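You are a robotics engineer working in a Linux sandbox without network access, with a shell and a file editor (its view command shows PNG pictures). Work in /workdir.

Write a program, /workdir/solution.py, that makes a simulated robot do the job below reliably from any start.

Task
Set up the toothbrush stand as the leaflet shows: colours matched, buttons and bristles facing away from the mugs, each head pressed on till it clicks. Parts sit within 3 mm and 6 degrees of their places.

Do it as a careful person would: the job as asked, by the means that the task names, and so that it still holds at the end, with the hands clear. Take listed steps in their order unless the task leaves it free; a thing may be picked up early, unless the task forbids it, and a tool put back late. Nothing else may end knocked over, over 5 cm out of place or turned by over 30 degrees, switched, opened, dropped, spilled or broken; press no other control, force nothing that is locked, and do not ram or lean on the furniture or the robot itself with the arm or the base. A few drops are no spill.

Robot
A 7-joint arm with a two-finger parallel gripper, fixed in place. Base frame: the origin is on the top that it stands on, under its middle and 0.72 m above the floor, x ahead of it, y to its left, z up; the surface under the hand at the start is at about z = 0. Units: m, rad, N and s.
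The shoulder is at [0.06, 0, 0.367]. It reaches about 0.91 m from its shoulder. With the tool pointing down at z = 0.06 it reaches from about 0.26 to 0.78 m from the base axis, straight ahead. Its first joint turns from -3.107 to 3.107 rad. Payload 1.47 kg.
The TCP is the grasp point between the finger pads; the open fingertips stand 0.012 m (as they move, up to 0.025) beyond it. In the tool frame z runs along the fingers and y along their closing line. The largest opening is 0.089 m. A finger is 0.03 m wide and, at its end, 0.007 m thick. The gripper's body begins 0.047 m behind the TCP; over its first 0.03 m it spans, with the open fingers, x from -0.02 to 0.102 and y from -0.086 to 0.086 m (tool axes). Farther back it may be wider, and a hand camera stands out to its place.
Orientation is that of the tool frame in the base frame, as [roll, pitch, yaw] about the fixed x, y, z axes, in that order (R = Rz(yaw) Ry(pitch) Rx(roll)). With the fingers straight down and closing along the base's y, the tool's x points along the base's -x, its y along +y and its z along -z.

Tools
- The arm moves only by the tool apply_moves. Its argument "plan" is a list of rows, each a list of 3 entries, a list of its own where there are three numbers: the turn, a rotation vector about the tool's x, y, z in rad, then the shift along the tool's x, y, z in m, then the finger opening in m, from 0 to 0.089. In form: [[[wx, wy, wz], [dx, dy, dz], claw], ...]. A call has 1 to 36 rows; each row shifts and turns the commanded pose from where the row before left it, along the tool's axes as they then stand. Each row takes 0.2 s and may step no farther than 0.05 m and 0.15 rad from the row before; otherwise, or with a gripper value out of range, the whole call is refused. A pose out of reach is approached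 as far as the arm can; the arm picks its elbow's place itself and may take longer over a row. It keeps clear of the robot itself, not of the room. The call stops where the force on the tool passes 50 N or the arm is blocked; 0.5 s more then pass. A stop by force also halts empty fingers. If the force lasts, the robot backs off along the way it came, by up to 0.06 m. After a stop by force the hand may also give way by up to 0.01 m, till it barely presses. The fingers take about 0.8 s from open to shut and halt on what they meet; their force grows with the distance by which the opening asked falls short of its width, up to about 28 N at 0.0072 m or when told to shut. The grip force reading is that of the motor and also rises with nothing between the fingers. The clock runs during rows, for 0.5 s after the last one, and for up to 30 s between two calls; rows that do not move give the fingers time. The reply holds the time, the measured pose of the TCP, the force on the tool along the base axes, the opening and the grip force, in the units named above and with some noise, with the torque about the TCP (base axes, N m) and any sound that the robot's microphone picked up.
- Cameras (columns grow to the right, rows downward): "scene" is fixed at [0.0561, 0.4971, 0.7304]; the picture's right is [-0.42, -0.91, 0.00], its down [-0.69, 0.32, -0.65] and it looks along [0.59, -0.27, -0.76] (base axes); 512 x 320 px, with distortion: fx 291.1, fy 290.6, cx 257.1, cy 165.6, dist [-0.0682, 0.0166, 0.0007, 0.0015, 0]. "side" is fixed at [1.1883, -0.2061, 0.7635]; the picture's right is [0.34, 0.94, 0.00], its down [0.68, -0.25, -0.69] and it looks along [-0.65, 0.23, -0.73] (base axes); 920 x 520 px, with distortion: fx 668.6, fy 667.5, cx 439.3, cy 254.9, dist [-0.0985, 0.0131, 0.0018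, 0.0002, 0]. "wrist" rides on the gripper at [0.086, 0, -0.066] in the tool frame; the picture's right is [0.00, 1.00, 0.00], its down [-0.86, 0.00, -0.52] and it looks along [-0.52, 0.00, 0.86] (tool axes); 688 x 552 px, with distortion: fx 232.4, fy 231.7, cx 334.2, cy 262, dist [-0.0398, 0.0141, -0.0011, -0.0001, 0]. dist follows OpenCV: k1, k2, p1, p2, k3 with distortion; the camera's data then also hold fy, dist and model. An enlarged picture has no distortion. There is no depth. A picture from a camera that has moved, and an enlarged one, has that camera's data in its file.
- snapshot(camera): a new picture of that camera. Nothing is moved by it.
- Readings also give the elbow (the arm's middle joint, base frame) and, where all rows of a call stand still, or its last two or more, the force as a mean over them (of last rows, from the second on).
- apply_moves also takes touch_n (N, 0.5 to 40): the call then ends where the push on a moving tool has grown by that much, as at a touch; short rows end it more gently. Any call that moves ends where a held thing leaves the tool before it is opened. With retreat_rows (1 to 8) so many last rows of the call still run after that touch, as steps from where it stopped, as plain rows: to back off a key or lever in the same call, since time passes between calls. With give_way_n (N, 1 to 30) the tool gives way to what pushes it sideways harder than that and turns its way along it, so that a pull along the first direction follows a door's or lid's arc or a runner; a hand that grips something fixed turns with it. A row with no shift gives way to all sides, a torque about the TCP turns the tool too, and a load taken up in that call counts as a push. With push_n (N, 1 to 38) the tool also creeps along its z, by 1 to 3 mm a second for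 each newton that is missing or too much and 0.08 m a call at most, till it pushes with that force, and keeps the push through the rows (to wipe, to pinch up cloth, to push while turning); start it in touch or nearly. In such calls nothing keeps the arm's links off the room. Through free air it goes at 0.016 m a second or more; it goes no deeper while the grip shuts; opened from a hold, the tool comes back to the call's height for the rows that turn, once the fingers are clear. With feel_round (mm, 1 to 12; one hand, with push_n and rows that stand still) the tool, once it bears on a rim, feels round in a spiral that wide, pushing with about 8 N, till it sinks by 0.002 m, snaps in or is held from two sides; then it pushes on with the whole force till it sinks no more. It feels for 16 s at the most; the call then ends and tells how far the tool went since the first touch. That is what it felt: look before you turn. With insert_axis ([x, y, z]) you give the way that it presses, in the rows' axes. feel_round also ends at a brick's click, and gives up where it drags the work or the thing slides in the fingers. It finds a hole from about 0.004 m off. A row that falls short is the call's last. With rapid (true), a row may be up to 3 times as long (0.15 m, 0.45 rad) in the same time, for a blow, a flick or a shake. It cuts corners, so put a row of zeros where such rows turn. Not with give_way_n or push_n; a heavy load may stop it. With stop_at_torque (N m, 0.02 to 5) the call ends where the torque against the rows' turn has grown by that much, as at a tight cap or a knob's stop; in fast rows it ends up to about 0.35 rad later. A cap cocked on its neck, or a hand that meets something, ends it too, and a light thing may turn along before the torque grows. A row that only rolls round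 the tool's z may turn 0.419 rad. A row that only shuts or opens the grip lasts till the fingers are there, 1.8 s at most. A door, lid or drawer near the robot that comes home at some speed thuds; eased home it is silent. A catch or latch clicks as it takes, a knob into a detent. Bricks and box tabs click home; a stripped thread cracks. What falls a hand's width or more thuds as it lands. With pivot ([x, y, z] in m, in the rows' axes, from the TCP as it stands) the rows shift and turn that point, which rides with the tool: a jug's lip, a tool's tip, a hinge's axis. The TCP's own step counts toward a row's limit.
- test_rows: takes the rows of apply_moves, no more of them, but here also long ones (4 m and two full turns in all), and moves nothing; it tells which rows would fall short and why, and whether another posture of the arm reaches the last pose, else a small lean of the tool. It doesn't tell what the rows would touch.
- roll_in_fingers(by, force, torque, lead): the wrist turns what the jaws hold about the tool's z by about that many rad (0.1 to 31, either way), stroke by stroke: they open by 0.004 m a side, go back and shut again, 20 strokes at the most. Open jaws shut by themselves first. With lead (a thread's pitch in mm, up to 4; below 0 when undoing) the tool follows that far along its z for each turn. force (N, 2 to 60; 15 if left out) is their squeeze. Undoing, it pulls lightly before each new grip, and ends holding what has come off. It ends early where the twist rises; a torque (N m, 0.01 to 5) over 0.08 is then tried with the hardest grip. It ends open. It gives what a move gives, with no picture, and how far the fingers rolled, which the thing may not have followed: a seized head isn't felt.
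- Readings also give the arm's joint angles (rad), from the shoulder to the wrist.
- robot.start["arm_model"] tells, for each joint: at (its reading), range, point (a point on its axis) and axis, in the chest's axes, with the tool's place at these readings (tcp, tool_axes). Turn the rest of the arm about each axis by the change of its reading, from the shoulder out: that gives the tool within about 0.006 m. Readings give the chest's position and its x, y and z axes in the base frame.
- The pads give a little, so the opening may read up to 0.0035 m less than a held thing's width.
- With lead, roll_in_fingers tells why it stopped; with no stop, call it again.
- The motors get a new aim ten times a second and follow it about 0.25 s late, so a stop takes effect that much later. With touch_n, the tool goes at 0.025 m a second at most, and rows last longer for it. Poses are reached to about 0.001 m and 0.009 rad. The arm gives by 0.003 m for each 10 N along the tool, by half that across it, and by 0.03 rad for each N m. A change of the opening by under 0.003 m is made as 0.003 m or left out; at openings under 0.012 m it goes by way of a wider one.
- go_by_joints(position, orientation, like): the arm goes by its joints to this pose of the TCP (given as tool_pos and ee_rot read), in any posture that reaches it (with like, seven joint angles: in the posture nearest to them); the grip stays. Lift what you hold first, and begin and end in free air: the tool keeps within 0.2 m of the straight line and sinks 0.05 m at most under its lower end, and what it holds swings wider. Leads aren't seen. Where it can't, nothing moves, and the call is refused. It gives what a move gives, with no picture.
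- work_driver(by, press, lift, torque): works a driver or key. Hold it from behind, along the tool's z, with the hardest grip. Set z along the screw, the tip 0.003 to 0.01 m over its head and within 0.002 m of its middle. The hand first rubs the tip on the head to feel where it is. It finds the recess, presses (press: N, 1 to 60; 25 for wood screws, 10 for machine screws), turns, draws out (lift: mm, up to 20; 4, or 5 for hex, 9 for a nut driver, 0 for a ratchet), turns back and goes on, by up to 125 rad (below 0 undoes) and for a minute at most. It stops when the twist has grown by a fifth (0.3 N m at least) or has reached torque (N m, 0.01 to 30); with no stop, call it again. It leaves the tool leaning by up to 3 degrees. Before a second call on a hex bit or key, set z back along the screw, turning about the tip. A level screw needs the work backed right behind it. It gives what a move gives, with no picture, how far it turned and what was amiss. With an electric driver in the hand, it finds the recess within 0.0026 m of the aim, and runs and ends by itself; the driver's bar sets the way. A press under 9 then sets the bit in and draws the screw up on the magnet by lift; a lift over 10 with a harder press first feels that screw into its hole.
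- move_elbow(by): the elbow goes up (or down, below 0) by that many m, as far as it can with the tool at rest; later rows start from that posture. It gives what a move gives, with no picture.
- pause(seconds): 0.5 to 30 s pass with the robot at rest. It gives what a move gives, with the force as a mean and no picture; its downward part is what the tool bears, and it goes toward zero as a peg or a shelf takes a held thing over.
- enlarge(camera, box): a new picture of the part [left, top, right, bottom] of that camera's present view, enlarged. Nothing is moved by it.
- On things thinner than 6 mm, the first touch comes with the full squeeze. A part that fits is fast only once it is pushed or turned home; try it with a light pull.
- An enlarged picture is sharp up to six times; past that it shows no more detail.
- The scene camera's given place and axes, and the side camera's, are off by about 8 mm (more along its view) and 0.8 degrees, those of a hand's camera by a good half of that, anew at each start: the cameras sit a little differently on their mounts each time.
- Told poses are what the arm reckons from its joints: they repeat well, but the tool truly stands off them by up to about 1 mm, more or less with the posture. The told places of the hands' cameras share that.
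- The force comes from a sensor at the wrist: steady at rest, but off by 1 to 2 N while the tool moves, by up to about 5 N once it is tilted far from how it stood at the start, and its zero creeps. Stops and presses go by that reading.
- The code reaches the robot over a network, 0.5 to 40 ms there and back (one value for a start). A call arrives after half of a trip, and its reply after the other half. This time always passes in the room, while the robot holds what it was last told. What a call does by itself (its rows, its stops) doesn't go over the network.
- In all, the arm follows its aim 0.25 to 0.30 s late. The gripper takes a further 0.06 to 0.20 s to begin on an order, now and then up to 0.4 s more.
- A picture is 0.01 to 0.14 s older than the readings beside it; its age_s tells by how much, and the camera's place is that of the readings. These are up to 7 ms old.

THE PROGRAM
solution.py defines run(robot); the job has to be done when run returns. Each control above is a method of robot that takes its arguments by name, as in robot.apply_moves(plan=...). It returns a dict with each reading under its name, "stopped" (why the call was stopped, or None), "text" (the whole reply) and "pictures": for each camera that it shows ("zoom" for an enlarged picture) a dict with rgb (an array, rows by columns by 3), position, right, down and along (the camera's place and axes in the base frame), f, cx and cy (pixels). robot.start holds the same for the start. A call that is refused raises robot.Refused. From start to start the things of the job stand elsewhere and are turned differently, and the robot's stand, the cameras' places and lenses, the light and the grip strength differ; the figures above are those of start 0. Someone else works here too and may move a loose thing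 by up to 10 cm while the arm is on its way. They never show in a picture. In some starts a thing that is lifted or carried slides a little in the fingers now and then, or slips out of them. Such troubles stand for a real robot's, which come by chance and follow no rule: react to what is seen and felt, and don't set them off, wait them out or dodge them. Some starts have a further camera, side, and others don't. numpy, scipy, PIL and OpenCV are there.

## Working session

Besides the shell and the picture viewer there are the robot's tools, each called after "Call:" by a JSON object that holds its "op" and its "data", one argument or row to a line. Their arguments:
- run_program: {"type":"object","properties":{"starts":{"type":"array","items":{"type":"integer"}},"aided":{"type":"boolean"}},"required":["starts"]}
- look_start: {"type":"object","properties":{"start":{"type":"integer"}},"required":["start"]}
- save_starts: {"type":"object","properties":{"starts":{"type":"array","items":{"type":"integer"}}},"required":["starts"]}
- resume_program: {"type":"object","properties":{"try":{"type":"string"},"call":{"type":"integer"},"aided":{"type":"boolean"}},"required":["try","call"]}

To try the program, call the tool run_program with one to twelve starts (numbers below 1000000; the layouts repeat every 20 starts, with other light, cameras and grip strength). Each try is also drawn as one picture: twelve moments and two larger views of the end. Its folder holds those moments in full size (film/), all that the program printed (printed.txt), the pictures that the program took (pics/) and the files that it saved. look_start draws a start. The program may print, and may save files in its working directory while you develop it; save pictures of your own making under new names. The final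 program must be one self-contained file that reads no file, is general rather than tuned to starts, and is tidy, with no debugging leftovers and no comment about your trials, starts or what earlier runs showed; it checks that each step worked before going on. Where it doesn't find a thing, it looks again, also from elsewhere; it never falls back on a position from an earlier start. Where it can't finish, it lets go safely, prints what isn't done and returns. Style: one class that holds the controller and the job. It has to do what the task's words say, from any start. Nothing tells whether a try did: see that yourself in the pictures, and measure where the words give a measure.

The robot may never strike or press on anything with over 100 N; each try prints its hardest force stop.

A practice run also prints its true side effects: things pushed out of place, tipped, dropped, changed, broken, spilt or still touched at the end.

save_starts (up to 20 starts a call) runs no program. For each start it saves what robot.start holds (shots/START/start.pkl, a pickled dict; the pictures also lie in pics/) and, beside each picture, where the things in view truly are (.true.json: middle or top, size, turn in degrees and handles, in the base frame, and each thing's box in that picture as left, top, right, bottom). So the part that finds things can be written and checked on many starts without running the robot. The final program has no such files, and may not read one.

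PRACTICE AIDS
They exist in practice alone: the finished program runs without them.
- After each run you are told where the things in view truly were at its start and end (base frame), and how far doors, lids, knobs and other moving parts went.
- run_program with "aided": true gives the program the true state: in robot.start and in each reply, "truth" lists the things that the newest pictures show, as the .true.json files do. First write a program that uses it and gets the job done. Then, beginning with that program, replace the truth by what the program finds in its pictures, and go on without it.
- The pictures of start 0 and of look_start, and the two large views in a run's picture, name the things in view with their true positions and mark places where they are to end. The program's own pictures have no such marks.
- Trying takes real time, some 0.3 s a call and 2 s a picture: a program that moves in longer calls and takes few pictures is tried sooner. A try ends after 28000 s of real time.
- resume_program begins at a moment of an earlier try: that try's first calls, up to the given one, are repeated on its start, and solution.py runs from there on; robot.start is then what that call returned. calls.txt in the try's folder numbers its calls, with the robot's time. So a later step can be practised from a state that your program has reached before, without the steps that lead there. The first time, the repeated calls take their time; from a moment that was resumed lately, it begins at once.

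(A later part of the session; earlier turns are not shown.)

```bash
cd /workdir && cat src/e_look.py src/f_plan.py
```

```text
    # Looking

    def look(self, at=None):
        """A picture of the hand camera; with `at`, enlarged round these points."""
        if at is None:
            picture = self.robot.snapshot(camera="wrist")["pictures"]["wrist"]
        else:
            self.lens.pose = self.tool @ self.mount @ self.correction
            pixels = np.clip(project(self.lens, at), 0, self.lens.size)
            half = np.clip((np.ptp(pixels, axis=0) / 2 + 12) / self.lens.size, 1 / 12, 0.5).max() * self.lens.size
            middle = np.clip((pixels.min(0) + pixels.max(0)) / 2, half, self.lens.size - half)
            box = np.r_[middle - half, middle + half].astype(int).tolist()
            picture = self.robot.enlarge(camera="wrist", box=box)["pictures"]["zoom"]
        view = make_view(picture, self.white)
        view.pose, self.mount = view.told @ self.correction, inverse(self.tool) @ view.told
        view.hand = [SimpleNamespace(pose=self.tool, shape=hand_shape(round(self.opening, 3)))]
        dbg_view(self, view)  #DBG
        return view

    def close_up(self, thing):
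        return self.look(carry(thing.pose, skin_of(thing.kind, thing.colour) * [1.3, 1.3, 1]))

    def viewpoint(self, target, wrist_turn, lean, distance):
        """The tool pose from which the camera looks at the target."""
        tool = frame(pointing(self.azimuth(frame(None, target)) + np.pi - wrist_turn, lean))
        camera = tool @ self.mount
        return shifted(tool, target - distance * camera[:3, 2] - camera[:3, 3])

    def locate_stand(self):
        """Find the stand roughly, from the first pictures or else by looking round."""
        guesses = [find_stand(make_view(picture, white_of(picture["rgb"])), self.mat + PLATE)
                   for picture in self.robot.start["pictures"].values()]
        targets = [pose[:3, 3] for score, pose, _ in sorted(guesses, key=lambda guess: -guess[0]) if score > 0.7]
        targets += [self.pivots[0] * [1, 1, 0] + turn(UP * angle * DEG) @ [0.45, 0, 0] for angle in (0, 45, -45)]
        for target in targets:
            goal = self.viewpoint(target, 0, -0.2, 0.45)
            if np.isfinite(self.postures([goal])[2][0]):
                self.unfold(goal)
                view = self.look()
                score, pose, order = find_stand(view, self.mat + PLATE)
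                if score > 0.85:
                    self.stand = self.stand or new_thing("stand", order)
                    self.move_stand(pose)
                    return view
        raise RuntimeError("the stand was not found")

    def move_stand(self, pose):
        """Note a new pose of the stand; what is seated on it goes along."""
        for thing in self.seated():
            thing.pose = pose @ inverse(self.surveyed) @ thing.pose
        self.stand.pose = self.surveyed = pose

    def calibrate(self, views):
        """Fit the stand's pose and the camera's true place on the hand to several pictures together."""
        first, correction, drift = self.stand.pose, self.correction, np.zeros(12)
        camera = np.full(6, 1e-6) if self.things else np.repeat([5 * MM, DEG], 3)
        sigma = np.r_[20 * MM, 20 * MM, 1e-5, 1e-6, 1e-6, 5 * DEG, camera]
        for reach in np.array([13, 10, 7, 5, 3, 2, 1.5, 1.5]) * MM:
            parts = []
            for view in views:
                line = outline(view, self.stand, self.seated())
                if len(line.pixels):
                    span = max(2.5, reach * view.focal[0] / depth_in(view, line.points).mean())
                    rates = np.c_[pixel_rates(view, line, self.stand.pose), -pixel_rates(view, line, view.pose)]
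                    parts.append((rates, *find_edges(view, line, span), np.full(len(rates), max(1.0, span / 3))))
            if not parts:
                break
            drift += solve_edges(*map(np.concatenate, zip(*parts)), drift, sigma)
            self.move_stand(twisted(first, drift[:6], first))
            self.correction = correction @ frame(turn(drift[9:]), drift[6:9])
            for view in views:
                view.pose = view.told @ self.correction
        dbg('cal', (drift[6:9] / MM).round(2), (drift[9:] / DEG).round(2), show(self.stand.pose), likeness(views, self.stand, self.seated()))  #DBG

    def tour(self):
        """Pictures of the whole mat from several sides, and enlarged ones of the stand."""
        self.grip, wide, close = OPEN, [], []
        for spot, wrist_turn, lean, distance in (((0.02, 0.02), 1.5, 0, 0.35), ((-0.17, -0.06), 0.5, -0.3, 0.36),
                                                 ((0, 0.02), 0, -0.4, 0.33), ((0, 0.02), -0.9, 0.15, 0.35),
                                                 ((0, 0.02), -1.7, -0.1, 0.34), ((0.18, -0.05), -0.3, 0, 0.36)):
            goal = self.viewpoint(carry(self.stand.pose, (*spot, 0)), wrist_turn, lean, distance)
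            goal = raised(goal, max(0, 0.26 - goal[2, 3]))
            if self.route(goal):
                self.travel(goal)
                wide.append(self.look())
                if abs(spot[0]) < 0.1:
                    close.append(self.look(np.vstack([skin(thing) for thing in [self.stand, *self.seated()]])))
        if len(close) < 2:
            raise RuntimeError("the hand can't get round the stand")
        return wide, close

    def look_round(self):
        """A tour after which the stand's pose agrees with the pictures; if it doesn't, the stand is looked for."""
        for lost in (self.stand is None, True):
            first = [self.locate_stand()] if lost else []
            self.stand.pose = self.surveyed
            wide, close = self.tour()
            dbg('stand', likeness(close, self.stand, self.seated()))  #DBG
            if lost or likeness(close, self.stand, self.seated()) < 0.7:
                self.calibrate(close)
            if likeness(close, self.stand, self.seated()) > (0.5 if self.things else 0.7):
                for view in first + wide:
                    view.pose = view.told @ self.correction
                return first + wide, close
        raise RuntimeError("the pictures of the stand don't agree")

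    def survey(self):
        """Find the stand, the camera's true place, the parts and what else stands near."""
        wide, _ = self.look_round()
        self.things = [new_thing(kind, colour) for kind in ("mug", "handle", "ring") for colour in self.stand.colour]
        self.things += [new_thing("tube", None)] + [new_thing("head", None) for _ in ROW]
        for thing in self.things:
            self.search(thing, wide)
        points = np.vstack([triangulate(a, b) for a, b in zip(wide, wide[1:])])
        pins = [thing.pose[:3, 3] + UP * z * MM for thing in self.others() if thing.kind == "head" for z in (5, 15)]
        self.clutter = np.vstack([self.without_parts(points), *pins])
        self.floor = self.floor_between(np.array([thing.pose[:2, 3] for thing in self.others()]))

    def floor_between(self, places):
        """Points of the mat that lie between these places."""
        grid = np.mgrid[-1:1:0.015, -1:1:0.015].reshape(2, -1).T
        edges = ConvexHull(places, qhull_options="QJ").equations
        grid = grid[(grid @ edges[:, :2].T + edges[:, 2]).max(1) < -0.01]
        return np.c_[grid, np.full(len(grid), self.mat)]

    def without_parts(self, points):
        """Those of the points that lie close together, above the table and on none of the parts, and the leaflet."""
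        points = points[(points[:, 2] > 0.04) & (np.linalg.norm(points - self.stand.pose[:3, 3], axis=1) < 0.7)
                        & (np.linalg.norm((points - self.pivots[0])[:, :2], axis=1) > 0.17)]
        known = np.vstack([skin(thing)[::5] for thing in self.others()])
        points = points[cKDTree(known).query(points)[0] > 0.03]
        points = points[cKDTree(points).query_ball_point(points, 0.03, return_length=True) > 3]
        return np.vstack([points, sheet_through(points)])

    def look_over(self):
        """Look at everything again: check that each part is where it was, and find those that are not."""
        wide, close = self.look_round()
        for thing in self.others(self.stand):
            self.confirm(thing, close if thing.seat else wide)
        hints = self.find_lost(wide)
        for spot in [*hints[:2], *carry(self.stand.pose, OUTSKIRTS)]:
            if self.lost():
                self.find_lost(self.circle(spot, 0.33))
        for thing in self.lost():
            thing.tries += 4

    def lost(self):
        return [thing for thing in self.things if thing.pose is None and thing.tries < TRIES]

    def find_lost(self, views):
        """Search these pictures for the lost parts; for those still missing, tell where to look more closely."""
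        hints = []
        for thing in self.lost() if len(views) > 1 else ():
            hint = self.search(thing, views)
            if thing.pose is not None and self.freedom(thing) is FALLEN:
                self.study(thing)
            if thing.pose is None and hint is not None:
                hints.append(hint)
        return hints

    def confirm(self, thing, views):
        """Check a part against pictures of the whole mat; a finished one must still face the right way."""
        before, others, sigma = thing.pose, self.others(thing), SEATED * [1, 1, 1, 0.3, 0.3, 1]
        if thing.done:
            score = fit_freely(views, thing, sigma, others)
        else:
            score = fit(views, thing, sigma * [1, 1, 1, 1, 1, 0], others, reach=2 * MM)
        dbg('still there', thing.name, round(score, 2), dbg_diff(thing.pose, before))  #DBG
        if score < 0.7 or np.linalg.norm(thing.pose[:3, 3] - before[:3, 3]) > 3 * MM:
            self.forget(thing)
        elif thing.done and abs(self.misturn(thing)) > ASKEW:
            heads = [other for other in self.seated() if (other.kind, other.seat) == ("head", thing.seat)]
            (heads or [thing])[0].done = False
        else:
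            thing.pose = before

    def forget(self, thing, mistaken=False):
        if mistaken:
            self.mistaken.append((thing.kind, thing.pose[:3, 3]))
        thing.pose, thing.seat, thing.done = None, None, False

    def freedom(self, thing):
        if thing.seat:
            return SEATED
        return STANDING if tilt_of(thing.pose) < 1e-3 and abs(thing.pose[2, 3] - self.mat) < 1e-4 else FALLEN

    def settle(self, thing):
        """A part that is about upright on the mat stands on it."""
        if not thing.seat and tilt_of(thing.pose) < 6 * DEG and abs(thing.pose[2, 3] - self.mat) < 4.5 * MM:
            thing.pose = upright(*thing.pose[:2, 3], self.mat, yaw_of(thing.pose))

    def guesses(self, thing, views):
        """Groups of poses, each with its seat, that a lost part may have: on the mat, in a seat, or fallen."""
        paints = {"head": ("white",), "mug": ()}.get(thing.kind, HUES)
        views = [unexplained(view, self.others(thing), paints) for view in views]
        grid = carry(self.stand.pose, np.mgrid[-0.6:0.6:2.5 * MM, -0.4:0.4:2.5 * MM, :1].reshape(3, -1).T) * [1, 1, 0]
        marks = grid + UP * (self.mat + probes_of(thing)[0][2])
        yield [(pose, None) for pose in guesses_for(views, thing, marks, [UP], 3)]
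        yield [(pose, seat) for seat in self.seats(thing, ready=False)
               for pose in poses_in_seat(thing.kind, self.seat_pose(thing.kind, seat))]
        marks = np.vstack([grid[k % 2::2] + UP * z for k, z in enumerate(np.arange(5, 75, 4) * MM)])
        yield [(pose, None) for pose in guesses_for(views, thing, marks, ANY_AXIS, 6)]

    def search(self, thing, views):
        """Find a part in pictures of the whole mat; tell the likeliest place on the mat or table in any case."""
        others, found = self.others(thing), [(0, None, None)]
        for group in self.guesses(thing, views):
            for thing.pose, thing.seat in group:
                score = fit_freely(views, thing, self.freedom(thing), others)
                self.settle(thing)
                score += 0.15 * (self.freedom(thing) is not FALLEN)
                score -= 0.3 * sum(kind == thing.kind and np.linalg.norm(place - thing.pose[:3, 3]) < 0.01
                                   for kind, place in self.mistaken)
                dbg2('   cand', thing.name, thing.seat, round(score, 2), show(thing.pose))  #DBG
                found.append((score, thing.pose, thing.seat))
            found.sort(key=lambda entry: -entry[0])
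            thing.seat = None
            if found[0][0] > 1.05:
                break
        thing.pose, thing.seat = found[0][1:] if found[0][0] > 0.75 else (None, None)
        dbg('search', thing.name, thing.seat, round(found[0][0], 2), show(thing.pose))  #DBG
        return next((pose[:3, 3] * [1, 1, 0] for score, pose, seat in found if score > 0.3 and not seat), None)

    def circle(self, target, distance, thing=None):
        """Pictures of a place from several sides; with a thing, enlarged round it."""
        views = []
        for side in (-1.9, -0.6, 0.6, 1.9):
            for wrist_turn, lean in product((side, side + 0.6 * np.sign(side)), (0, -0.5, 0.5)):
                if path := self.route(self.viewpoint(target, wrist_turn, lean, distance)):
                    self.follow(path)
                    views.append(self.close_up(thing) if thing else self.look())
                    break
        return views

    def study(self, thing):
        """Fit a fallen part to enlarged pictures from several sides, also lying flat and either way round."""
        views, others, found = self.circle(skin(thing).mean(0), 0.24, thing), self.others(thing), []
        if not views:
            return
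        for thing.pose in (thing.pose, tipped(thing, 90 * DEG), tipped(thing, -90 * DEG)):
            found.append((fit_freely(views, thing, FALLEN, others), thing.pose))
        score, thing.pose = max(found, key=lambda entry: entry[0])
        self.settle(thing)
        dbg('study', thing.name, round(score, 2), show(thing.pose), 'lowest', lowest(thing.shape, thing.pose)); [dbg_draw(view, [thing], others, 'study') for view in views]  #DBG
        if score < 0.6:
            self.forget(thing, mistaken=True)

    # Planning

    def part(self, kind, colour):
        return next(thing for thing in self.things if (thing.kind, thing.colour) == (kind, colour))

    def beneath(self, thing, seat):
        """The parts that a ring or a head sits on."""
        kinds = {"ring": ("handle",), "head": ("handle", "ring")}.get(thing.kind, ())
        return [self.part(kind, seat) for kind in kinds if seat]

    def seats(self, thing, ready=True):
        """The seats that a part may go to; with `ready`, only where all beneath it is finished."""
        if thing.seat or thing.kind == "tube":
            return [thing.seat or "cup"]
        taken = [other.seat for other in self.things if other.kind == thing.kind]
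        return [seat for seat in ([thing.colour] if thing.colour else self.stand.colour) if seat not in taken
                and all(below.done if ready else below.seat for below in self.beneath(thing, seat))]

    def seat_pose(self, kind, seat):
        if kind == "tube":
            return self.stand.pose @ frame(None, (*CUP, 0))
        pose = self.stand.pose @ frame(None, (ROW[self.stand.colour.index(seat)], PAD_Y * (kind == "mug"), 0))
        handle = self.part("handle", seat)
        if kind in ("ring", "head") and handle.seat:
            pose = handle.pose @ upright(0, 0, 0, yaw_of(pose) - yaw_of(handle.pose))
        return pose @ frame(None, UP * {"ring": SHOULDER, "head": NECK}.get(kind, 0))

    @staticmethod
    def goals(thing, seat, pose):
        """The seat with each pose that the part may have there."""
        return [(seat, pose @ upright(0, 0, 0, spin)) for spin in np.arange(0, 359 * DEG, PERIOD[thing.kind])]

    def reach_costs(self, poses, rise):
        """For each pose, the arm's strain there and `rise` above, and the places of its joints."""
        _, places, strain = self.postures([*poses, *(raised(pose, rise) for pose in poses)])
        return strain.reshape(2, -1).max(0), places[:len(poses)]

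    def room_cost(self, pose, places, opening, points, floor):
        """The cost of having little room round the hand and the arm, whose elbow may swing lower than planned."""
        room = min(self.hand_room(pose, opening, points, floor), self.arm_room(places[None], points) - 5 * MM)
        if room < 2 * MM:
            return np.inf
        sagging = places - np.outer(np.arange(len(places)) == 3, UP * 0.1)
        return 3 * max(0, 1 - room / (14 * MM)) ** 2 + 2 * (self.arm_room(sagging[None], self.clutter) < 0)

    def placing(self, thing, grasp, width, goals, cost=0.0, limit=12.0):
        """The cheapest way to set the part down with this grasp at one of the goals, or None."""
        tools, best = np.array([pose @ grasp for _, pose in goals]).reshape(-1, 4, 4), None
        if not len(tools) or tools[:, 2, 2].min() > -0.4:
            return None
        totals, places = self.reach_costs(tools, 0.045)
        start = self.wrist_turn(thing.pose @ grasp)
        for i, ((seat, _), tool) in enumerate(zip(goals, tools)):
            totals[i] += cost + 0.05 * abs(self.wrist_turn(tool) - start)
            if seat and thing.kind in VANTAGE:
                totals[i] += 0.3 - 0.3 * np.cos(heading_of(tool) - yaw_of(self.stand.pose) - VANTAGE[thing.kind])
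        around = {seat: self.obstacles(thing, *self.beneath(thing, seat)) for seat in {seat for seat, _ in goals}}
        loose = np.vstack([SLAB, *map(skin, self.loose(thing))])
        for i in np.argsort(totals):
            seat, goal = goals[i]
            points, gap = (loose, MM) if seat else (around[seat], 0.015)
            if totals[i] < limit and distance_to(thing.shape, carry(inverse(goal), points)) > gap:
                total = totals[i] + self.room_cost(tools[i], places[i], width + 8 * MM, around[seat], self.mat)
                if total < limit:
                    best, limit = SimpleNamespace(thing=thing, grasp=grasp, width=width, seat=seat, goal=goal,
                                                  cost=total), total
        return best

    def takings(self, thing):
        """The grasps in reach, cheapest first: the cost without and with that of tight room, the grasp, its width."""
        options = lying_grasps(thing) if is_lying(thing) else upright_grasps(thing.kind, thing.colour)
        costs, grasps, widths = map(np.array, zip(*options))
        picks, points = thing.pose @ grasps, self.obstacles(thing, *self.beneath(thing, thing.seat))
        strain, places = self.reach_costs(picks, 0.06)
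        costs = costs + strain + [sum(2 * np.exp(-(np.linalg.norm(turn_between(pick, tried)) / 0.4) ** 2)
                                      for tried in thing.failed) for pick in picks]
        floor = min(self.mat, lowest(thing.shape, thing.pose))
        for k in np.argsort(costs)[:np.isfinite(costs).sum()]:
            room = self.room_cost(picks[k], places[k], opened(widths[k]), points, floor)
            yield costs[k], costs[k] + room, grasps[k], widths[k]

    def plan(self, thing, goals):
        """The cheapest way to take the part and set it down at one of the goals, or None."""
        best, limit = None, 12.0
        for least, cost, grasp, width in self.takings(thing):
            if least >= limit:
                break
            if cost < limit and (plan := self.placing(thing, grasp, width, goals, cost, limit + 0.1)):
                best, limit = plan, plan.cost - 0.1
        return best

    def plan_seat(self, thing, seats):
        return self.plan(thing, [goal for seat in seats
                                 for goal in self.goals(thing, seat, self.seat_pose(thing.kind, seat))])

    def choose(self, todo):
        """The next move among these parts: the one that is cheap and leaves the others cheap."""
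        def outlook(plan):
            thing, before = plan.thing, (plan.thing.pose, plan.thing.seat)
            thing.pose, thing.seat = plan.goal, plan.seat
            rest = [self.plan_seat(other, self.seats(other)) for other in todo if other is not thing]
            thing.pose, thing.seat = before
            return 1.2 * plan.cost + sum(later.cost if later else 12 for later in rest)

        plans = [self.plan_seat(thing, [seat]) for thing in todo for seat in self.seats(thing)]
        return min(filter(None, plans), key=outlook, default=None)

    def free_spots(self, thing, away_from=()):
        """A few roomy places on the mat, in easy reach."""
        feet = self.floor[abs(np.linalg.norm((self.floor - self.pivots[0])[:, :2], axis=1) - 0.53) < 0.19]
        for other in away_from:
            feet = feet[np.linalg.norm((feet - skin(other).mean(0))[:, :2], axis=1) > 0.12]
        room = cKDTree(self.obstacles(thing)[:, :2]).query(feet[:, :2])[0]
        scores = (room > 0.035) * (1 + np.minimum(room, 0.07) - 0.1 * np.linalg.norm(feet - thing.pose[:3, 3], axis=1))
        return feet[peaks(scores, feet, 0.045, 6)]

    def goals_aside(self, thing, tilt=0.0, away_from=()):
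        """Poses of the part on the free spots, with this tilt and turned every way."""
        rest = tipped(thing, tilt)
        rest = shifted(rest, -np.r_[carry(rest, UP * HEIGHT[thing.kind] / 2)[:2], lowest(thing.shape, rest)])
        return [(None, upright(*spot, yaw) @ rest) for spot in self.free_spots(thing, away_from)
                for yaw in np.arange(0, 360, 15) * DEG]

    def plan_rescue(self, thing):
        """A way to stand a lying part up, or else to lay or roll it to where that is easier."""
        # A ring that is tipped over half way drops flat by itself.
        standing = self.goals_aside(thing, 40 * DEG * (thing.kind == "ring"))
        plan = self.plan(thing, standing)
        if plan and plan.cost < 5:
            return plan
        lying, handy = self.goals_aside(thing, tilt_of(thing.pose)), []
        for cost, grasp, width in lying_grasps(thing):
            if up := self.placing(thing, grasp, width, standing, cost):
                handy.append(self.placing(thing, grasp, width + 10 * MM, lying, up.cost, plan.cost - 2 if plan else 10))
        handy = sorted(filter(None, handy), key=lambda later: later.cost)
        goals = [(None, later.goal) for later in handy if later.cost < handy[0].cost + 1]
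        return self.plan(thing, goals) or plan or self.plan_roll(thing)

    def rolls_needed(self, thing, way, points):
        """After how many rolls along `way` a lying part could be gripped; inf if something is in its way."""
        before, needed = thing.pose, np.inf
        for count in range(1, 5):
            thing.pose = shifted(before, way * ROLL * count + UP * max(0, self.mat - lowest(thing.shape, before)))
            if distance_to(thing.shape, carry(inverse(thing.pose), points)) < -MM:
                break
            if any(cost < 7 for _, cost, _, _ in self.takings(thing)):
                needed = count
                break
        thing.pose = before
        return needed

    def plan_roll(self, thing):
        """For a lying part that can't be gripped: a stroke of the fingertips that rolls it toward the open."""
        points, floor, plans = self.obstacles(thing), min(self.mat, lowest(thing.shape, thing.pose)), []
        across = np.cross(UP, thing.pose[:3, 2]) / np.sin(tilt_of(thing.pose))
        for way in (across, -across) if thing.tries < TRIES - 4 else ():
            needed = self.rolls_needed(thing, way, points)
            for cost, *tools in rolling_strokes(thing, way) if needed < np.inf else ():
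                strain, places = self.reach_costs(tools, 0.06)
                cost += 2 * needed + max(strain + [self.room_cost(tool, joints, 0, points, floor)
                                                   for tool, joints in zip(tools, places)])
                plans.append(SimpleNamespace(thing=thing, grasp=inverse(thing.pose) @ tools[0], width=0, seat=None,
                                             goal=thing.pose, stroke=(tools[1] - tools[0])[:3, 3], cost=cost))
        return min((plan for plan in plans if plan.cost < np.inf), key=lambda plan: plan.cost, default=None)

    def plan_aside(self, thing, away_from=()):
        """A way to stand the part on a free spot, facing about as it will have to."""
        facing = [goal for spot in self.free_spots(thing, away_from)
                  for goal in self.goals(thing, None, upright(*spot, yaw_of(self.stand.pose)))]
        return self.plan(thing, facing) or self.plan(thing, self.goals_aside(thing, 0, away_from))

    def hindrance(self, thing):
        """The loose neighbour without which, and without all nearer ones, there is a way to move the part."""
        ends = cKDTree([skin(thing).mean(0), *(self.seat_pose(thing.kind, seat)[:3, 3] for seat in self.seats(thing))])
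        loose = sorted(self.loose(thing), key=lambda other: ends.query(skin(other).mean(0))[0])[:6]
        poses, found = [other.pose for other in loose], None
        for other in loose:
            other.pose = None
            if self.plan_rescue(thing) if is_lying(thing) else self.plan_seat(thing, self.seats(thing)):
                found = other
                break
        for other, pose in zip(loose, poses):
            other.pose = pose
        return found

    def make_way(self, thing):
        """For a part that can't be set in one move: a move that takes it, or what hinders it, to a free spot."""
        other = self.hindrance(thing)
        if other and other.tries < TRIES and (plan := self.plan_aside(other, away_from=(thing, other))):
            return plan
        return None if is_lying(thing) else self.plan_aside(thing)

    def next_plan(self):
        """Fallen parts are stood up first; then comes the leaflet's earliest unfinished step."""
        left = [thing for thing in self.others(self.stand) if not thing.done and thing.tries < TRIES]
        for thing in filter(is_lying, left):
            if plan := self.plan_rescue(thing):
                return plan
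        for kind in ORDER:
            todo = [thing for thing in left if thing.kind == kind and self.seats(thing)]
            ready = [thing for thing in todo if not is_lying(thing)]
            plan = self.choose([thing for thing in ready if thing.seat] or ready)
            if plan := plan or next(filter(None, map(self.make_way, todo)), None):
                return plan
        return None
```

```bash
cd /workdir && cat src/g_job.py src/z_run.py src/dbg.py
```

```text
    # Taking a part

    def check_round(self):
        """Look whether the parts in view are still in their places."""
        view = self.look()
        for thing in self.others(self.stand, self.held):
            others = self.others(thing)
            if is_gone(view, thing, others) and quality([self.close_up(thing)], thing, others) < 0.6:
                self.forget(thing)
                raise Setback(f"the {thing.name} is not where it was")

    def sight(self, thing, closely):
        """Fit a part that is to be taken to an enlarged picture; False if it was far from where it was thought."""
        before, others, sigma = thing.pose, self.others(thing), self.freedom(thing)
        view = self.close_up(thing)
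        if closely or sigma is FALLEN:
            score = fit([view], thing, 0.3 * sigma * [1, 1, 1, 1, 1, thing.kind in ("tube", "handle")], others)
        else:
            score = fit_freely([view], thing, sigma, others)
        spin = yaw_of(inverse(before) @ thing.pose)
        thing.pose = thing.pose @ upright(0, 0, 0, wrap(spin, PERIOD[thing.kind]) - spin)
        dbg('sight', thing.name, round(score, 2), show(thing.pose), dbg_diff(thing.pose, before)); dbg_draw(view, [thing], others, 'sight')  #DBG
        if score < 0.8:
            thing.pose = before
        if score < (0.25 if closely else 0.6):
            thing.failed += [self.tool] * (sigma is FALLEN)
            self.forget(thing, mistaken=True)
            raise Setback(f"the {thing.name} is not where it was")
        return is_near(before, thing.pose, 5 * MM, 6 * DEG)

    @staticmethod
    def above(thing, tool):
        """The tool pose raised till the fingertips are well over the part."""
        tips = carry(tool, [(x, 0, 0.026) for x in (-0.015, 0.015)])[:, 2].min()
        return raised(tool, max(0.045, skin(thing)[:, 2].max() + 0.02 - tips))

    def approach(self, plan):
        """Go above the part and look; False if it stands otherwise than the plan took it to."""
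        thing = plan.thing
        self.grip, hover = opened(plan.width), self.above(thing, thing.pose @ plan.grasp)
        self.travel(hover)
        if not self.just_looked:
            self.check_round()
        self.just_looked = False
        self.move(hover, step=0.02)
        return self.sight(thing, closely=False)

    def grasp(self, plan):
        """Lower the open fingers round the part and close them."""
        thing = plan.thing
        self.grip, tool = opened(plan.width), thing.pose @ plan.grasp
        self.move(self.above(thing, tool))
        if self.move(tool, step=4 * MM, touch_n=5) and self.tool[2, 3] > tool[2, 3] + 2.5 * MM:
            thing.failed.append(tool)
            raise Setback(f"the hand met something on its way down to the {thing.name}")
        least = self.tool[2, 3] + MM if self.reply["stopped"] else 0
        self.sight(thing, closely=True)
        tool = thing.pose @ plan.grasp
        tool = raised(tool, max(0, least - tool[2, 3]))
        if least or not is_near(self.tool, tool, MM, 2 * DEG):
            self.move(tool, step=2 * MM)
        self.set_grip(0)
        if not self.holds() or abs(self.opening - plan.width) > max(5 * MM, plan.width / 4):
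            thing.failed.append(tool)
            self.set_grip(opened(plan.width))
            raise Setback(f"the fingers did not close on the {thing.name} as they should")
        self.held, self.in_hand = thing, inverse(self.tool) @ thing.pose
        if thing.kind == "tube":
            thing.shape = squashed(thing.shape, self.in_hand[1, :3], 0.87)

    def pick(self, plan):
        thing = plan.thing
        self.grasp(plan)
        lift = 0.035 if thing.kind == "head" else 0.022 + ENTRY[thing.kind] * bool(thing.seat)
        thing.seat, thing.clicked = None, False
        self.move(raised(self.tool, lift), step=6 * MM)
        self.see_load()

    def roll(self, plan):
        """Press the shut fingertips lightly on a lying part and stroke over it; it has to be looked for after that."""
        thing, tool = plan.thing, plan.thing.pose @ plan.grasp
        self.set_grip(0)
        self.move(self.above(thing, tool))
        self.move(raised(tool, 6 * MM), step=4 * MM, touch_n=5)
        if self.move(raised(tool, -5 * MM), step=MM, touch_n=3):
            self.move(shifted(self.tool, plan.stroke), step=1.2 * MM, push_n=5)
        self.move(self.above(thing, self.tool), step=4 * MM)
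        self.forget(thing)

    def see_load(self):
        """Measure how the held part sits in the fingers; it may have slid or swung."""
        thing, known = self.held, self.tool @ self.in_hand
        thing.pose = known
        view, others = self.close_up(thing), self.others(thing)
        about = self.tool @ frame(None, (0, 0, fingertip(self.opening) - 8 * MM))
        sigma = np.array(IN_HAND[thing.kind]) * [MM, MM, MM, DEG, DEG, DEG]
        first = fit([view], thing, sigma, others, about, reach=(4 if thing.kind == "tube" else 2) * MM)
        best, best_pose = first, thing.pose if first > 0.7 else known
        for slide, swing in product((0, 4, 8, *range(14, 60, 7)), (0, -6, 6, -13, 13)):
            if best > 1.2 or slide * MM > HEIGHT[thing.kind] * 0.6:
                break
            thing.pose = raised(twisted(known, np.array([0, 0, 0, 0, swing * DEG, 0]), about), -slide * MM)
            score = fit([view], thing, sigma, others, about)
            if score > max(best, first + 0.2, 0.9):
                best, best_pose = score, thing.pose
        thing.pose = best_pose
        dbg('load', thing.name, round(first, 2), round(best, 2), show(thing.pose), 'change', dbg_diff(inverse(self.tool) @ thing.pose, self.in_hand)); dbg_draw(view, [thing], others, 'load')  #DBG
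        if best < 0.5:
            raise Setback(f"the {thing.name} is not seen as it should be in the fingers")
        self.in_hand = inverse(self.tool) @ thing.pose

    # Setting it down

    def see_seat(self, thing, seat):
        """Fit what takes the part to an enlarged picture."""
        self.stand.pose, thing.pose = self.surveyed, self.tool @ self.in_hand
        if thing.kind in ("ring", "head"):
            target, pose = self.part("handle", seat), self.seat_pose("handle", seat)
            target.pose = pose @ upright(0, 0, 0, yaw_of(target.pose) - yaw_of(pose))
            view = self.look(skin(target)[skin_of("handle", seat)[:, 2] > 0.05])
        else:
            target = self.stand
            view = self.look(skin(target)[np.linalg.norm(skin(target) - thing.pose[:3, 3], axis=1) < 0.13])
        before = target.pose
        score = fit([view], target, STEADY, self.others(target), reach=2.5 * MM)
        dbg('seat', target.name, round(score, 2), show(target.pose), 'change', dbg_diff(target.pose, before)); dbg_draw(view, [target], self.others(target), 'seat')  #DBG
        if score < 0.9:
            target.pose = before
            if target is not self.stand:
                self.judge(target, view)
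                if not self.is_in_seat(target):
                    target.done = False
                    raise Setback(f"the {target.name} leans in its socket")
            elif score < 0.3:
                self.doubtful = True
                raise Setback("the stand is not where it was")

    def goal_of(self, plan):
        """Where the part is to stand, by the latest fit of its seat."""
        if not plan.seat:
            return plan.goal
        pose = self.seat_pose(plan.thing.kind, plan.seat)
        return pose @ upright(0, 0, 0, yaw_of(plan.goal) - yaw_of(pose))

    def follow_load(self, plan):
        """See the load, and make sure that the hand still has room at the goal."""
        self.see_load()
        thing, grasp = plan.thing, inverse(self.in_hand)
        if plan.seat and not self.placing(thing, grasp, plan.width, [(plan.seat, self.goal_of(plan))]):
            raise Setback(f"the {thing.name} has slid too far in the fingers")

    def put(self, plan):
        """Bring the held part to its goal, feel that it is down, and let go."""
        thing, entry = plan.thing, ENTRY[plan.thing.kind] * bool(plan.seat)
        touch = 6 if plan.seat and thing.kind in ("ring", "head") else 4

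        def tool(height):
            return raised(self.goal_of(plan), height) @ inverse(self.in_hand)

        def gap():
            return (self.tool @ self.in_hand)[2, 3] - self.goal_of(plan)[2, 3]

        self.travel(tool(entry + 0.022))
        self.follow_load(plan)
        for nudge in np.array([(0, 0), (0, 0), (1, 0), (-1, 0), (0, 1), (0, -1), (2, 0), (-2, 0)]) * MM:
            self.move(raised(self.tool, max(0, entry + 6 * MM - gap())), raised(tool(0), max(gap(), entry + 6 * MM)),
                      tool(entry + 6 * MM), step=8 * MM)
            if plan.seat:
                self.see_seat(thing, plan.seat)
            self.follow_load(plan)
            aside = self.tool[:3, :2] @ nudge * [1, 1, 0]
            self.move(shifted(tool(entry + 3 * MM), aside), step=2 * MM)
            met = self.move(shifted(tool(entry - 1.5 * MM), aside), step=MM, touch_n=4)
            dbg('entry', dbg_diff(self.tool, tool(entry)))  #DBG
            if not met:
                self.move(shifted(tool(-3 * MM), aside), step=MM, touch_n=touch)
            dbg('down', dbg_diff(self.tool, tool(0)))  #DBG
            if plan.seat and thing.kind == "head" and gap() < entry - 2 * MM:
                self.push(thing, shifted(tool(0), aside), 20, until=7 * MM)
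            if gap() > 1.5 * MM:
                self.see_load()
            if not plan.seat or thing.clicked or gap() < INSIDE[thing.kind]:
                break
        else:
            thing.failed.append(self.tool)
            raise Setback(f"the {thing.name} does not go in")
        self.let_go()
        thing.seat = plan.seat
        self.settle(thing)
        self.move(self.above(thing, self.tool), step=0.01)

    def let_go(self):
        """Open the fingers wider than all of the part that they will pass on their way up."""
        thing, self.held = self.held, None
        thing.pose, thing.shape = self.tool @ self.in_hand, shape_of(thing.kind, thing.colour)
        passed = skin(thing)[:, 2] > lowest(hand_shape(round(self.opening, 3))[:2], self.tool)
        width = 2 * abs(skin(thing, self.in_hand)[passed, 1]).max(initial=self.opening / 2)
        self.set_grip(width + (16 if thing.kind == "head" else 9) * MM)

    def stroke(self, tool, by):
        """A short vertical move that also brings the hand, which gives under load, back to the line of `tool`."""
        self.move(raised(tool, self.tool[2, 3] - tool[2, 3] + by), step=2 * MM, touch_n=20)
        dbg('stroke', self.force - self.unloaded, dbg_diff(self.tool, tool))  #DBG
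        return self.force[2] - self.unloaded[2]

    def push(self, head, tool, most, until, ease=True):
        """Push a head down till it clicks, the force reaches `most` or the hand is within `until` of `tool`."""
        force = self.force[2] - self.unloaded[2]
        while force < most and self.tool[2, 3] > tool[2, 3] + until:
            force = self.stroke(tool, -2.5 * MM)
            if "snap" in self.reply["text"] or "click" in self.reply["text"]:
                head.clicked = True
                break
        if ease:
            self.ease(tool)

    def ease(self, tool):
        for _ in range(10):
            force = self.force[2] - self.unloaded[2]
            if force < 4:
                break
            self.stroke(tool, min(4 * MM, 0.5 * MM * force))
        self.stroke(tool, 0)

    # Finishing it

    def judge(self, thing, view):
        """Fit a part that is in its seat to an enlarged picture."""
        others, seat, found = self.others(thing), self.seat_pose(thing.kind, thing.seat), []
        home, *rest = poses_in_seat(thing.kind, seat @ upright(0, 0, 0, yaw_of(thing.pose) - yaw_of(seat)))
        likely = [home, raised(home, thing.pose[2, 3] - home[2, 3]), thing.pose]
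        sigma = SEATED * [1, 1, 1, 1, 1, thing.kind not in ROUND]
        for starts in (likely, rest):
            for thing.pose in starts:
                found.append((fit([view], thing, sigma, others, reach=3 * MM) - 0.04 * min(len(found), 3), thing.pose))
            score, thing.pose = max(found, key=lambda entry: entry[0])
            if score > 1:
                break
        else:
            best, turned = thing.pose, fit_freely([view], thing, SEATED, others) - 0.15
            score, thing.pose = (turned, thing.pose) if turned > max(score, 0.95) else (score, best)
        dbg('placed', thing.name, [round(f[0], 2) for f in found], round(score, 2), show(thing.pose), dbg_diff(thing.pose, seat)); dbg_draw(view, [thing], others, 'placed')  #DBG
        if score < 0.7:
            self.forget(thing, mistaken=True)
            raise Setback(f"the {thing.name} did not stay in its place")

    def is_in_seat(self, thing):
        if not thing.seat:
            return False
        miss = inverse(self.seat_pose(thing.kind, thing.seat)) @ thing.pose
        if thing.kind == "head":
            return miss[2, 3] < INSIDE["head"]
        middle = UP * HEIGHT[thing.kind] / 2
        return np.linalg.norm(carry(miss, middle) - middle) < 2.8 * MM and tilt_of(miss) < 4 * DEG

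    def misturn(self, thing):
        return 0 if thing.kind in ROUND else wrap(yaw_of(thing.pose) - yaw_of(self.stand.pose), PERIOD[thing.kind])

    def twist(self, plan, target):
        """Turn a part in its seat, or a handle by its head; a head turns alone where it presses its handle down."""
        thing = plan.thing
        self.grasp(plan)
        tool, axis = self.tool, frame(None, thing.pose[:3, 3])
        angle = wrap(self.wrist_turn(tool) + self.misturn(target)) - self.wrist_turn(tool)
        if target is not thing:
            angle = np.clip(self.misturn(target), -25 * DEG, 25 * DEG)
            target.pose = target.pose @ upright(0, 0, 0, -angle)
            self.move(raised(tool, 1.5 * MM))
        elif thing.kind == "head":
            # A head that has clicked is stiff to turn, and the pads give.
            angle += 3.5 * DEG * np.sign(angle) * thing.clicked
            self.push(thing, tool, 10, until=-6 * MM, ease=False)
        rise = self.tool[2, 3] - tool[2, 3]
        self.move(*(twisted(tool, np.r_[0, 0, rise, -UP * angle * share], axis) for share in np.linspace(0.2, 1, 5)))
        self.ease(twisted(tool, np.r_[0, 0, 0, -UP * angle], axis))
        self.let_go()
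        self.move(self.above(thing, self.tool), step=0.01)

    def press(self, head):
        """Press a head home with the shut fingertips on its top."""
        seat = self.seat_pose("head", head.seat)
        top = carry(seat, UP * HEIGHT["head"])
        headings = np.arange(0, 360, 30) * DEG
        tools = [frame(pointing(yaw_of(seat) + heading, 0), top + UP * (fingertip(0) + MM)) for heading in headings]
        costs = self.reach_costs(tools, 0.04)[0] + np.cos(headings) ** 2 + [
            0.1 * abs(self.wrist_turn(tool) - self.wrist_turn(self.tool)) for tool in tools]
        tool, gap = tools[np.argmin(costs)], head.pose[2, 3] - seat[2, 3]
        self.grip = 0
        self.travel(raised(tool, gap + 0.015))
        self.move(raised(tool, gap + 5 * MM), step=5 * MM)
        if not self.move(raised(tool, -3 * MM), step=MM, touch_n=3):
            self.forget(head)
            raise Setback("the head is not on its handle")
        self.push(head, tool, 43, until=-4 * MM)
        head.pose = raised(head.pose, self.tool[2, 3] - tool[2, 3] - gap)
        head.clicked |= self.tool[2, 3] - tool[2, 3] < 2 * MM
        self.move(raised(self.tool, 0.01), step=4 * MM)
        self.grip = 0.04
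        self.move(raised(self.tool, 0.015))

    def finish(self, plan):
        """From above a part in its seat: look, then turn or press it till it is right."""
        thing = plan.thing
        for allowed in np.array([2.2, 2.5, 3, 3.5, 4]) * DEG:
            self.judge(thing, self.close_up(thing))
            if not self.is_in_seat(thing):
                return
            below = self.beneath(thing, thing.seat) if thing.clicked else []
            askew = [part for part in below if abs(self.misturn(part)) > ASKEW]
            if abs(self.misturn(thing)) > (ASKEW - 0.5 * DEG if thing.clicked else allowed):
                askew.insert(0, thing)
            if askew and np.linalg.norm(turn_between(self.tool, thing.pose @ plan.grasp)) > 20 * DEG:
                return
            if askew:
                self.twist(plan, askew[0])
            elif thing.kind == "head" and not thing.clicked:
                self.press(thing)
            else:
                thing.done = True
                dbg('RESULT', thing.name, thing.seat)  #DBG
                return

    # The job

    def carry_out(self, plan):
        thing = plan.thing
        dbg('PLAN', thing.name, plan.seat, round(plan.cost, 1), dbg_grasp(plan.grasp), show(plan.goal))  #DBG
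        thing.tries += 1
        if not self.approach(plan):
            return
        if not plan.width:
            self.roll(plan)
            return
        if not self.is_in_seat(thing):
            self.pick(plan)
            self.put(plan)
        if thing.seat:
            self.finish(plan)
        else:
            self.sight(thing, closely=False)

    def free_hand(self, at_once):
        """Stand what the hand holds on a free spot, or `at_once` on what is under it, and go straight up."""
        thing = self.held
        if thing and not self.holds():
            self.let_go()
            self.forget(thing)
            self.robot.pause(seconds=3)
        elif thing and thing.seat:
            self.let_go()
        elif thing:
            thing.pose = self.tool @ self.in_hand
            goals = self.goals_aside(thing, tilt_of(thing.pose) * is_lying(thing))
            if plan := not at_once and self.placing(thing, inverse(self.in_hand), self.opening, goals):
                self.move(raised(self.tool, ENTRY[thing.kind] + 0.04), step=4 * MM)
                self.travel(raised(plan.goal @ plan.grasp, 0.06))
            self.move(raised(self.tool, -0.25), step=2 * MM, touch_n=4)
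            self.let_go()
            self.forget(thing)
        self.raise_elbow()
        self.move(raised(self.tool, np.clip(0.3 - self.tool[2, 3], 0, 0.1)), step=0.01)

    def work(self):
        """Make move after move till a last look over everything shows nothing left to do."""
        setbacks, checked = 0, False
        while setbacks < 6:
            try:
                if setbacks:
                    self.free_hand(at_once=setbacks > 1)
                if self.doubtful or self.lost():
                    self.look_over()
                    self.doubtful, self.just_looked = False, True
                setbacks = 0
                if plan := self.next_plan():
                    checked = False
                    self.carry_out(plan)
                elif checked:
                    return
                else:
                    checked = self.doubtful = True
            except Setback as setback:
                print(setback)
                dbg('SETBACK', setback)  #DBG
                setbacks += 1
        raise RuntimeError("too many setbacks in a row")

    def run(self):
        try:
            self.survey()
            self.work()
        except (RuntimeError, Setback, self.robot.Refused) as error:
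            print(f"Stopping: {error}")
            with suppress(Setback, self.robot.Refused):
                self.free_hand(at_once=True)
        left = [thing.name for thing in self.things if not thing.done] if self.things else ["all of it"]
        print(f"Not done: {', '.join(left)}" if left else "The stand is set up.")


def run(robot):
    ToothbrushStand(robot).run()

import pickle, time, os
np.set_printoptions(precision=4, suppress=True, linewidth=170)
_S = SimpleNamespace(job=None, n=0, t0=time.time())
def show(p):
    return 'None' if p is None else f"({p[0,3]*1e3:.1f},{p[1,3]*1e3:.1f},{p[2,3]*1e3:.1f}) yaw {yaw_of(p)/DEG:.1f} tilt {tilt_of(p)/DEG:.1f}"
def _log(*a):
    with open('log.txt', 'a') as f: print(f"[{_S.job.reply['clock'] if _S.job else 0:.0f}|c{_S.n}]", *a, file=f)
def dbg(*a): _log(*a)
def dbg2(*a): _log('  .', *a)
def dbg_reply(job, rows, options):
    _S.job = job; _S.n += 1; r = job.reply
    extra = [l for l in r['text'].split('\n') if l.split(':')[0] not in ('clock','tool_pos','ee_rot','ft_force','moment','gripper_width','gripper_force','joint angles','elbow','chest position','chest axes') and not l.startswith('joints allow')]
    _log('  >', len(rows), options or '', r['tool_pos'], 'F', r['ft_force'], 'w', r['gripper_width'], r['gripper_force'], 'q', np.round(r['joint angles'], 1).tolist(), (r['stopped'] or '').replace('the force on the tool changed by as much as was asked; the commanded pose now lies on the row\'s line, as far along as the tool got','TOUCH'), *[e for e in extra if e != r['stopped'] and not e.startswith('mean force')])
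def dbg_view(job, view):
    _S.job = job; _S.n += 1; view.n = _S.n; _S.k = getattr(_S, 'k', -1) + 1
    rec = dict(n=_S.n, k=_S.k, tool=job.tool, mount=job.mount, cor=job.correction, white=job.white, opening=job.opening, in_hand=job.in_hand, clutter=job.clutter if _S.k % 20 == 11 else None,
               held=None if job.held is None else [t is job.held for t in job.things].index(True), stand=job.stand and job.stand.pose,
               things=[(t.kind, t.colour, t.pose, t.seat, t.done) for t in job.things])
    with open('states.pkl', 'ab') as f: pickle.dump(rec, f)
def dbg_save(name, *items):
    def slim(x):
        if isinstance(x, list): return [slim(y) for y in x]
        if hasattr(x, 'lab'): return SimpleNamespace(told=x.told, tool=x.tool)
        return x
    pickle.dump([slim(i) for i in items], open(name + '.pkl', 'wb'))
def dbg_draw(view, things, others=(), tag=''):
    im = (cv2.cvtColor(view.lab, cv2.COLOR_Lab2BGR) * 255).clip(0, 255).astype(np.uint8)
    for t in things:
        if t.pose is None: continue
        l = outline(view, t, [o for o in others if o is not t], count=110)
        for p in l.pixels: cv2.circle(im, tuple(np.round(p * 16).astype(int)), 10, (0, 0, 255), -1, cv2.LINE_AA, 4)
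    im = im[::-1, ::-1].copy(); cv2.putText(im, f'{view.n} {tag}', (4, 20), 0, 0.7, (0, 255, 255), 2)
    cv2.imwrite(f'd{view.n:03d}.jpg', im, [cv2.IMWRITE_JPEG_QUALITY, 88])
def dbg_diff(a, b):
    return f"d{((a[:3,3]-b[:3,3])*1e3).round(1).tolist()} r{(turn_between(b, a)/DEG).round(1).tolist()}"
def dbg_grasp(g):
    return f"lean {-np.arcsin(g[2,0]):.1f} heading {(np.arctan2(g[1,1],g[0,1])/DEG-90)%360:.0f}"
def resumed(robot, start):
    fake = SimpleNamespace(start=pickle.load(open(f'/workdir/shots/{start}/start.pkl', 'rb')))
    j = ToothbrushStand(fake); j.robot = robot; robot_start = fake.start
    j.read(robot.pause(seconds=0.5)); _S.job = j
    return j
```

```bash
cd /workdir && ls runs | tail -20 && cat ds.py && cat ev.py && ls runs/028_start618 | head -20
```

```text
025_start508
025_start509
025_start510
025_start511
025_start513
025_start515
027_start510
028_start600
028_start602
028_start604
028_start607
028_start610
028_start612
028_start614
028_start615
028_start616
028_start617
028_start618
028_start619
030_start616
import sys,cv2,numpy as np
from dev import tile
ims=[]; run=None
for a in sys.argv[3:]:
    if 'start' in a: run=a
    else: ims.append(cv2.imread(f'runs/{run}/d{int(a):03d}.jpg'))
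tile(ims,int(sys.argv[1]),'v/o.png',int(sys.argv[2]))
import sys,re
for run in sys.argv[2:]:
    print('==',run)
    for l in open(f'runs/{sys.argv[1]}_start{run}/log.txt'):
        if re.search(r'\] (DROP|SETBACK|study|truth|detour|elbow)',l) or (re.search(r'\] search',l) and int(re.search(r'c(\d+)',l)[1])>25) or re.search(r'PLAN .* None ',l):
            print(re.sub(r'\[\d+\|','[',l.rstrip()).replace('the move was stopped: stopped in','').replace('the force on the tool passed its limit','force').replace(' (the readings are from after the stop); the commanded pose is now the measured one','')[:150])
calls.txt
d023.jpg
d026.jpg
d029.jpg
d031.jpg
d033.jpg
d034.jpg
d040.jpg
d044.jpg
d047.jpg
d051.jpg
d053.jpg
d055.jpg
d056.jpg
d062.jpg
d067.jpg
d070.jpg
d074.jpg
d076.jpg
d078.jpg
```

```bash
cd /workdir && python ds.py 3 600 028_start618 427 429 454 && echo ok
```

```text
ok
```

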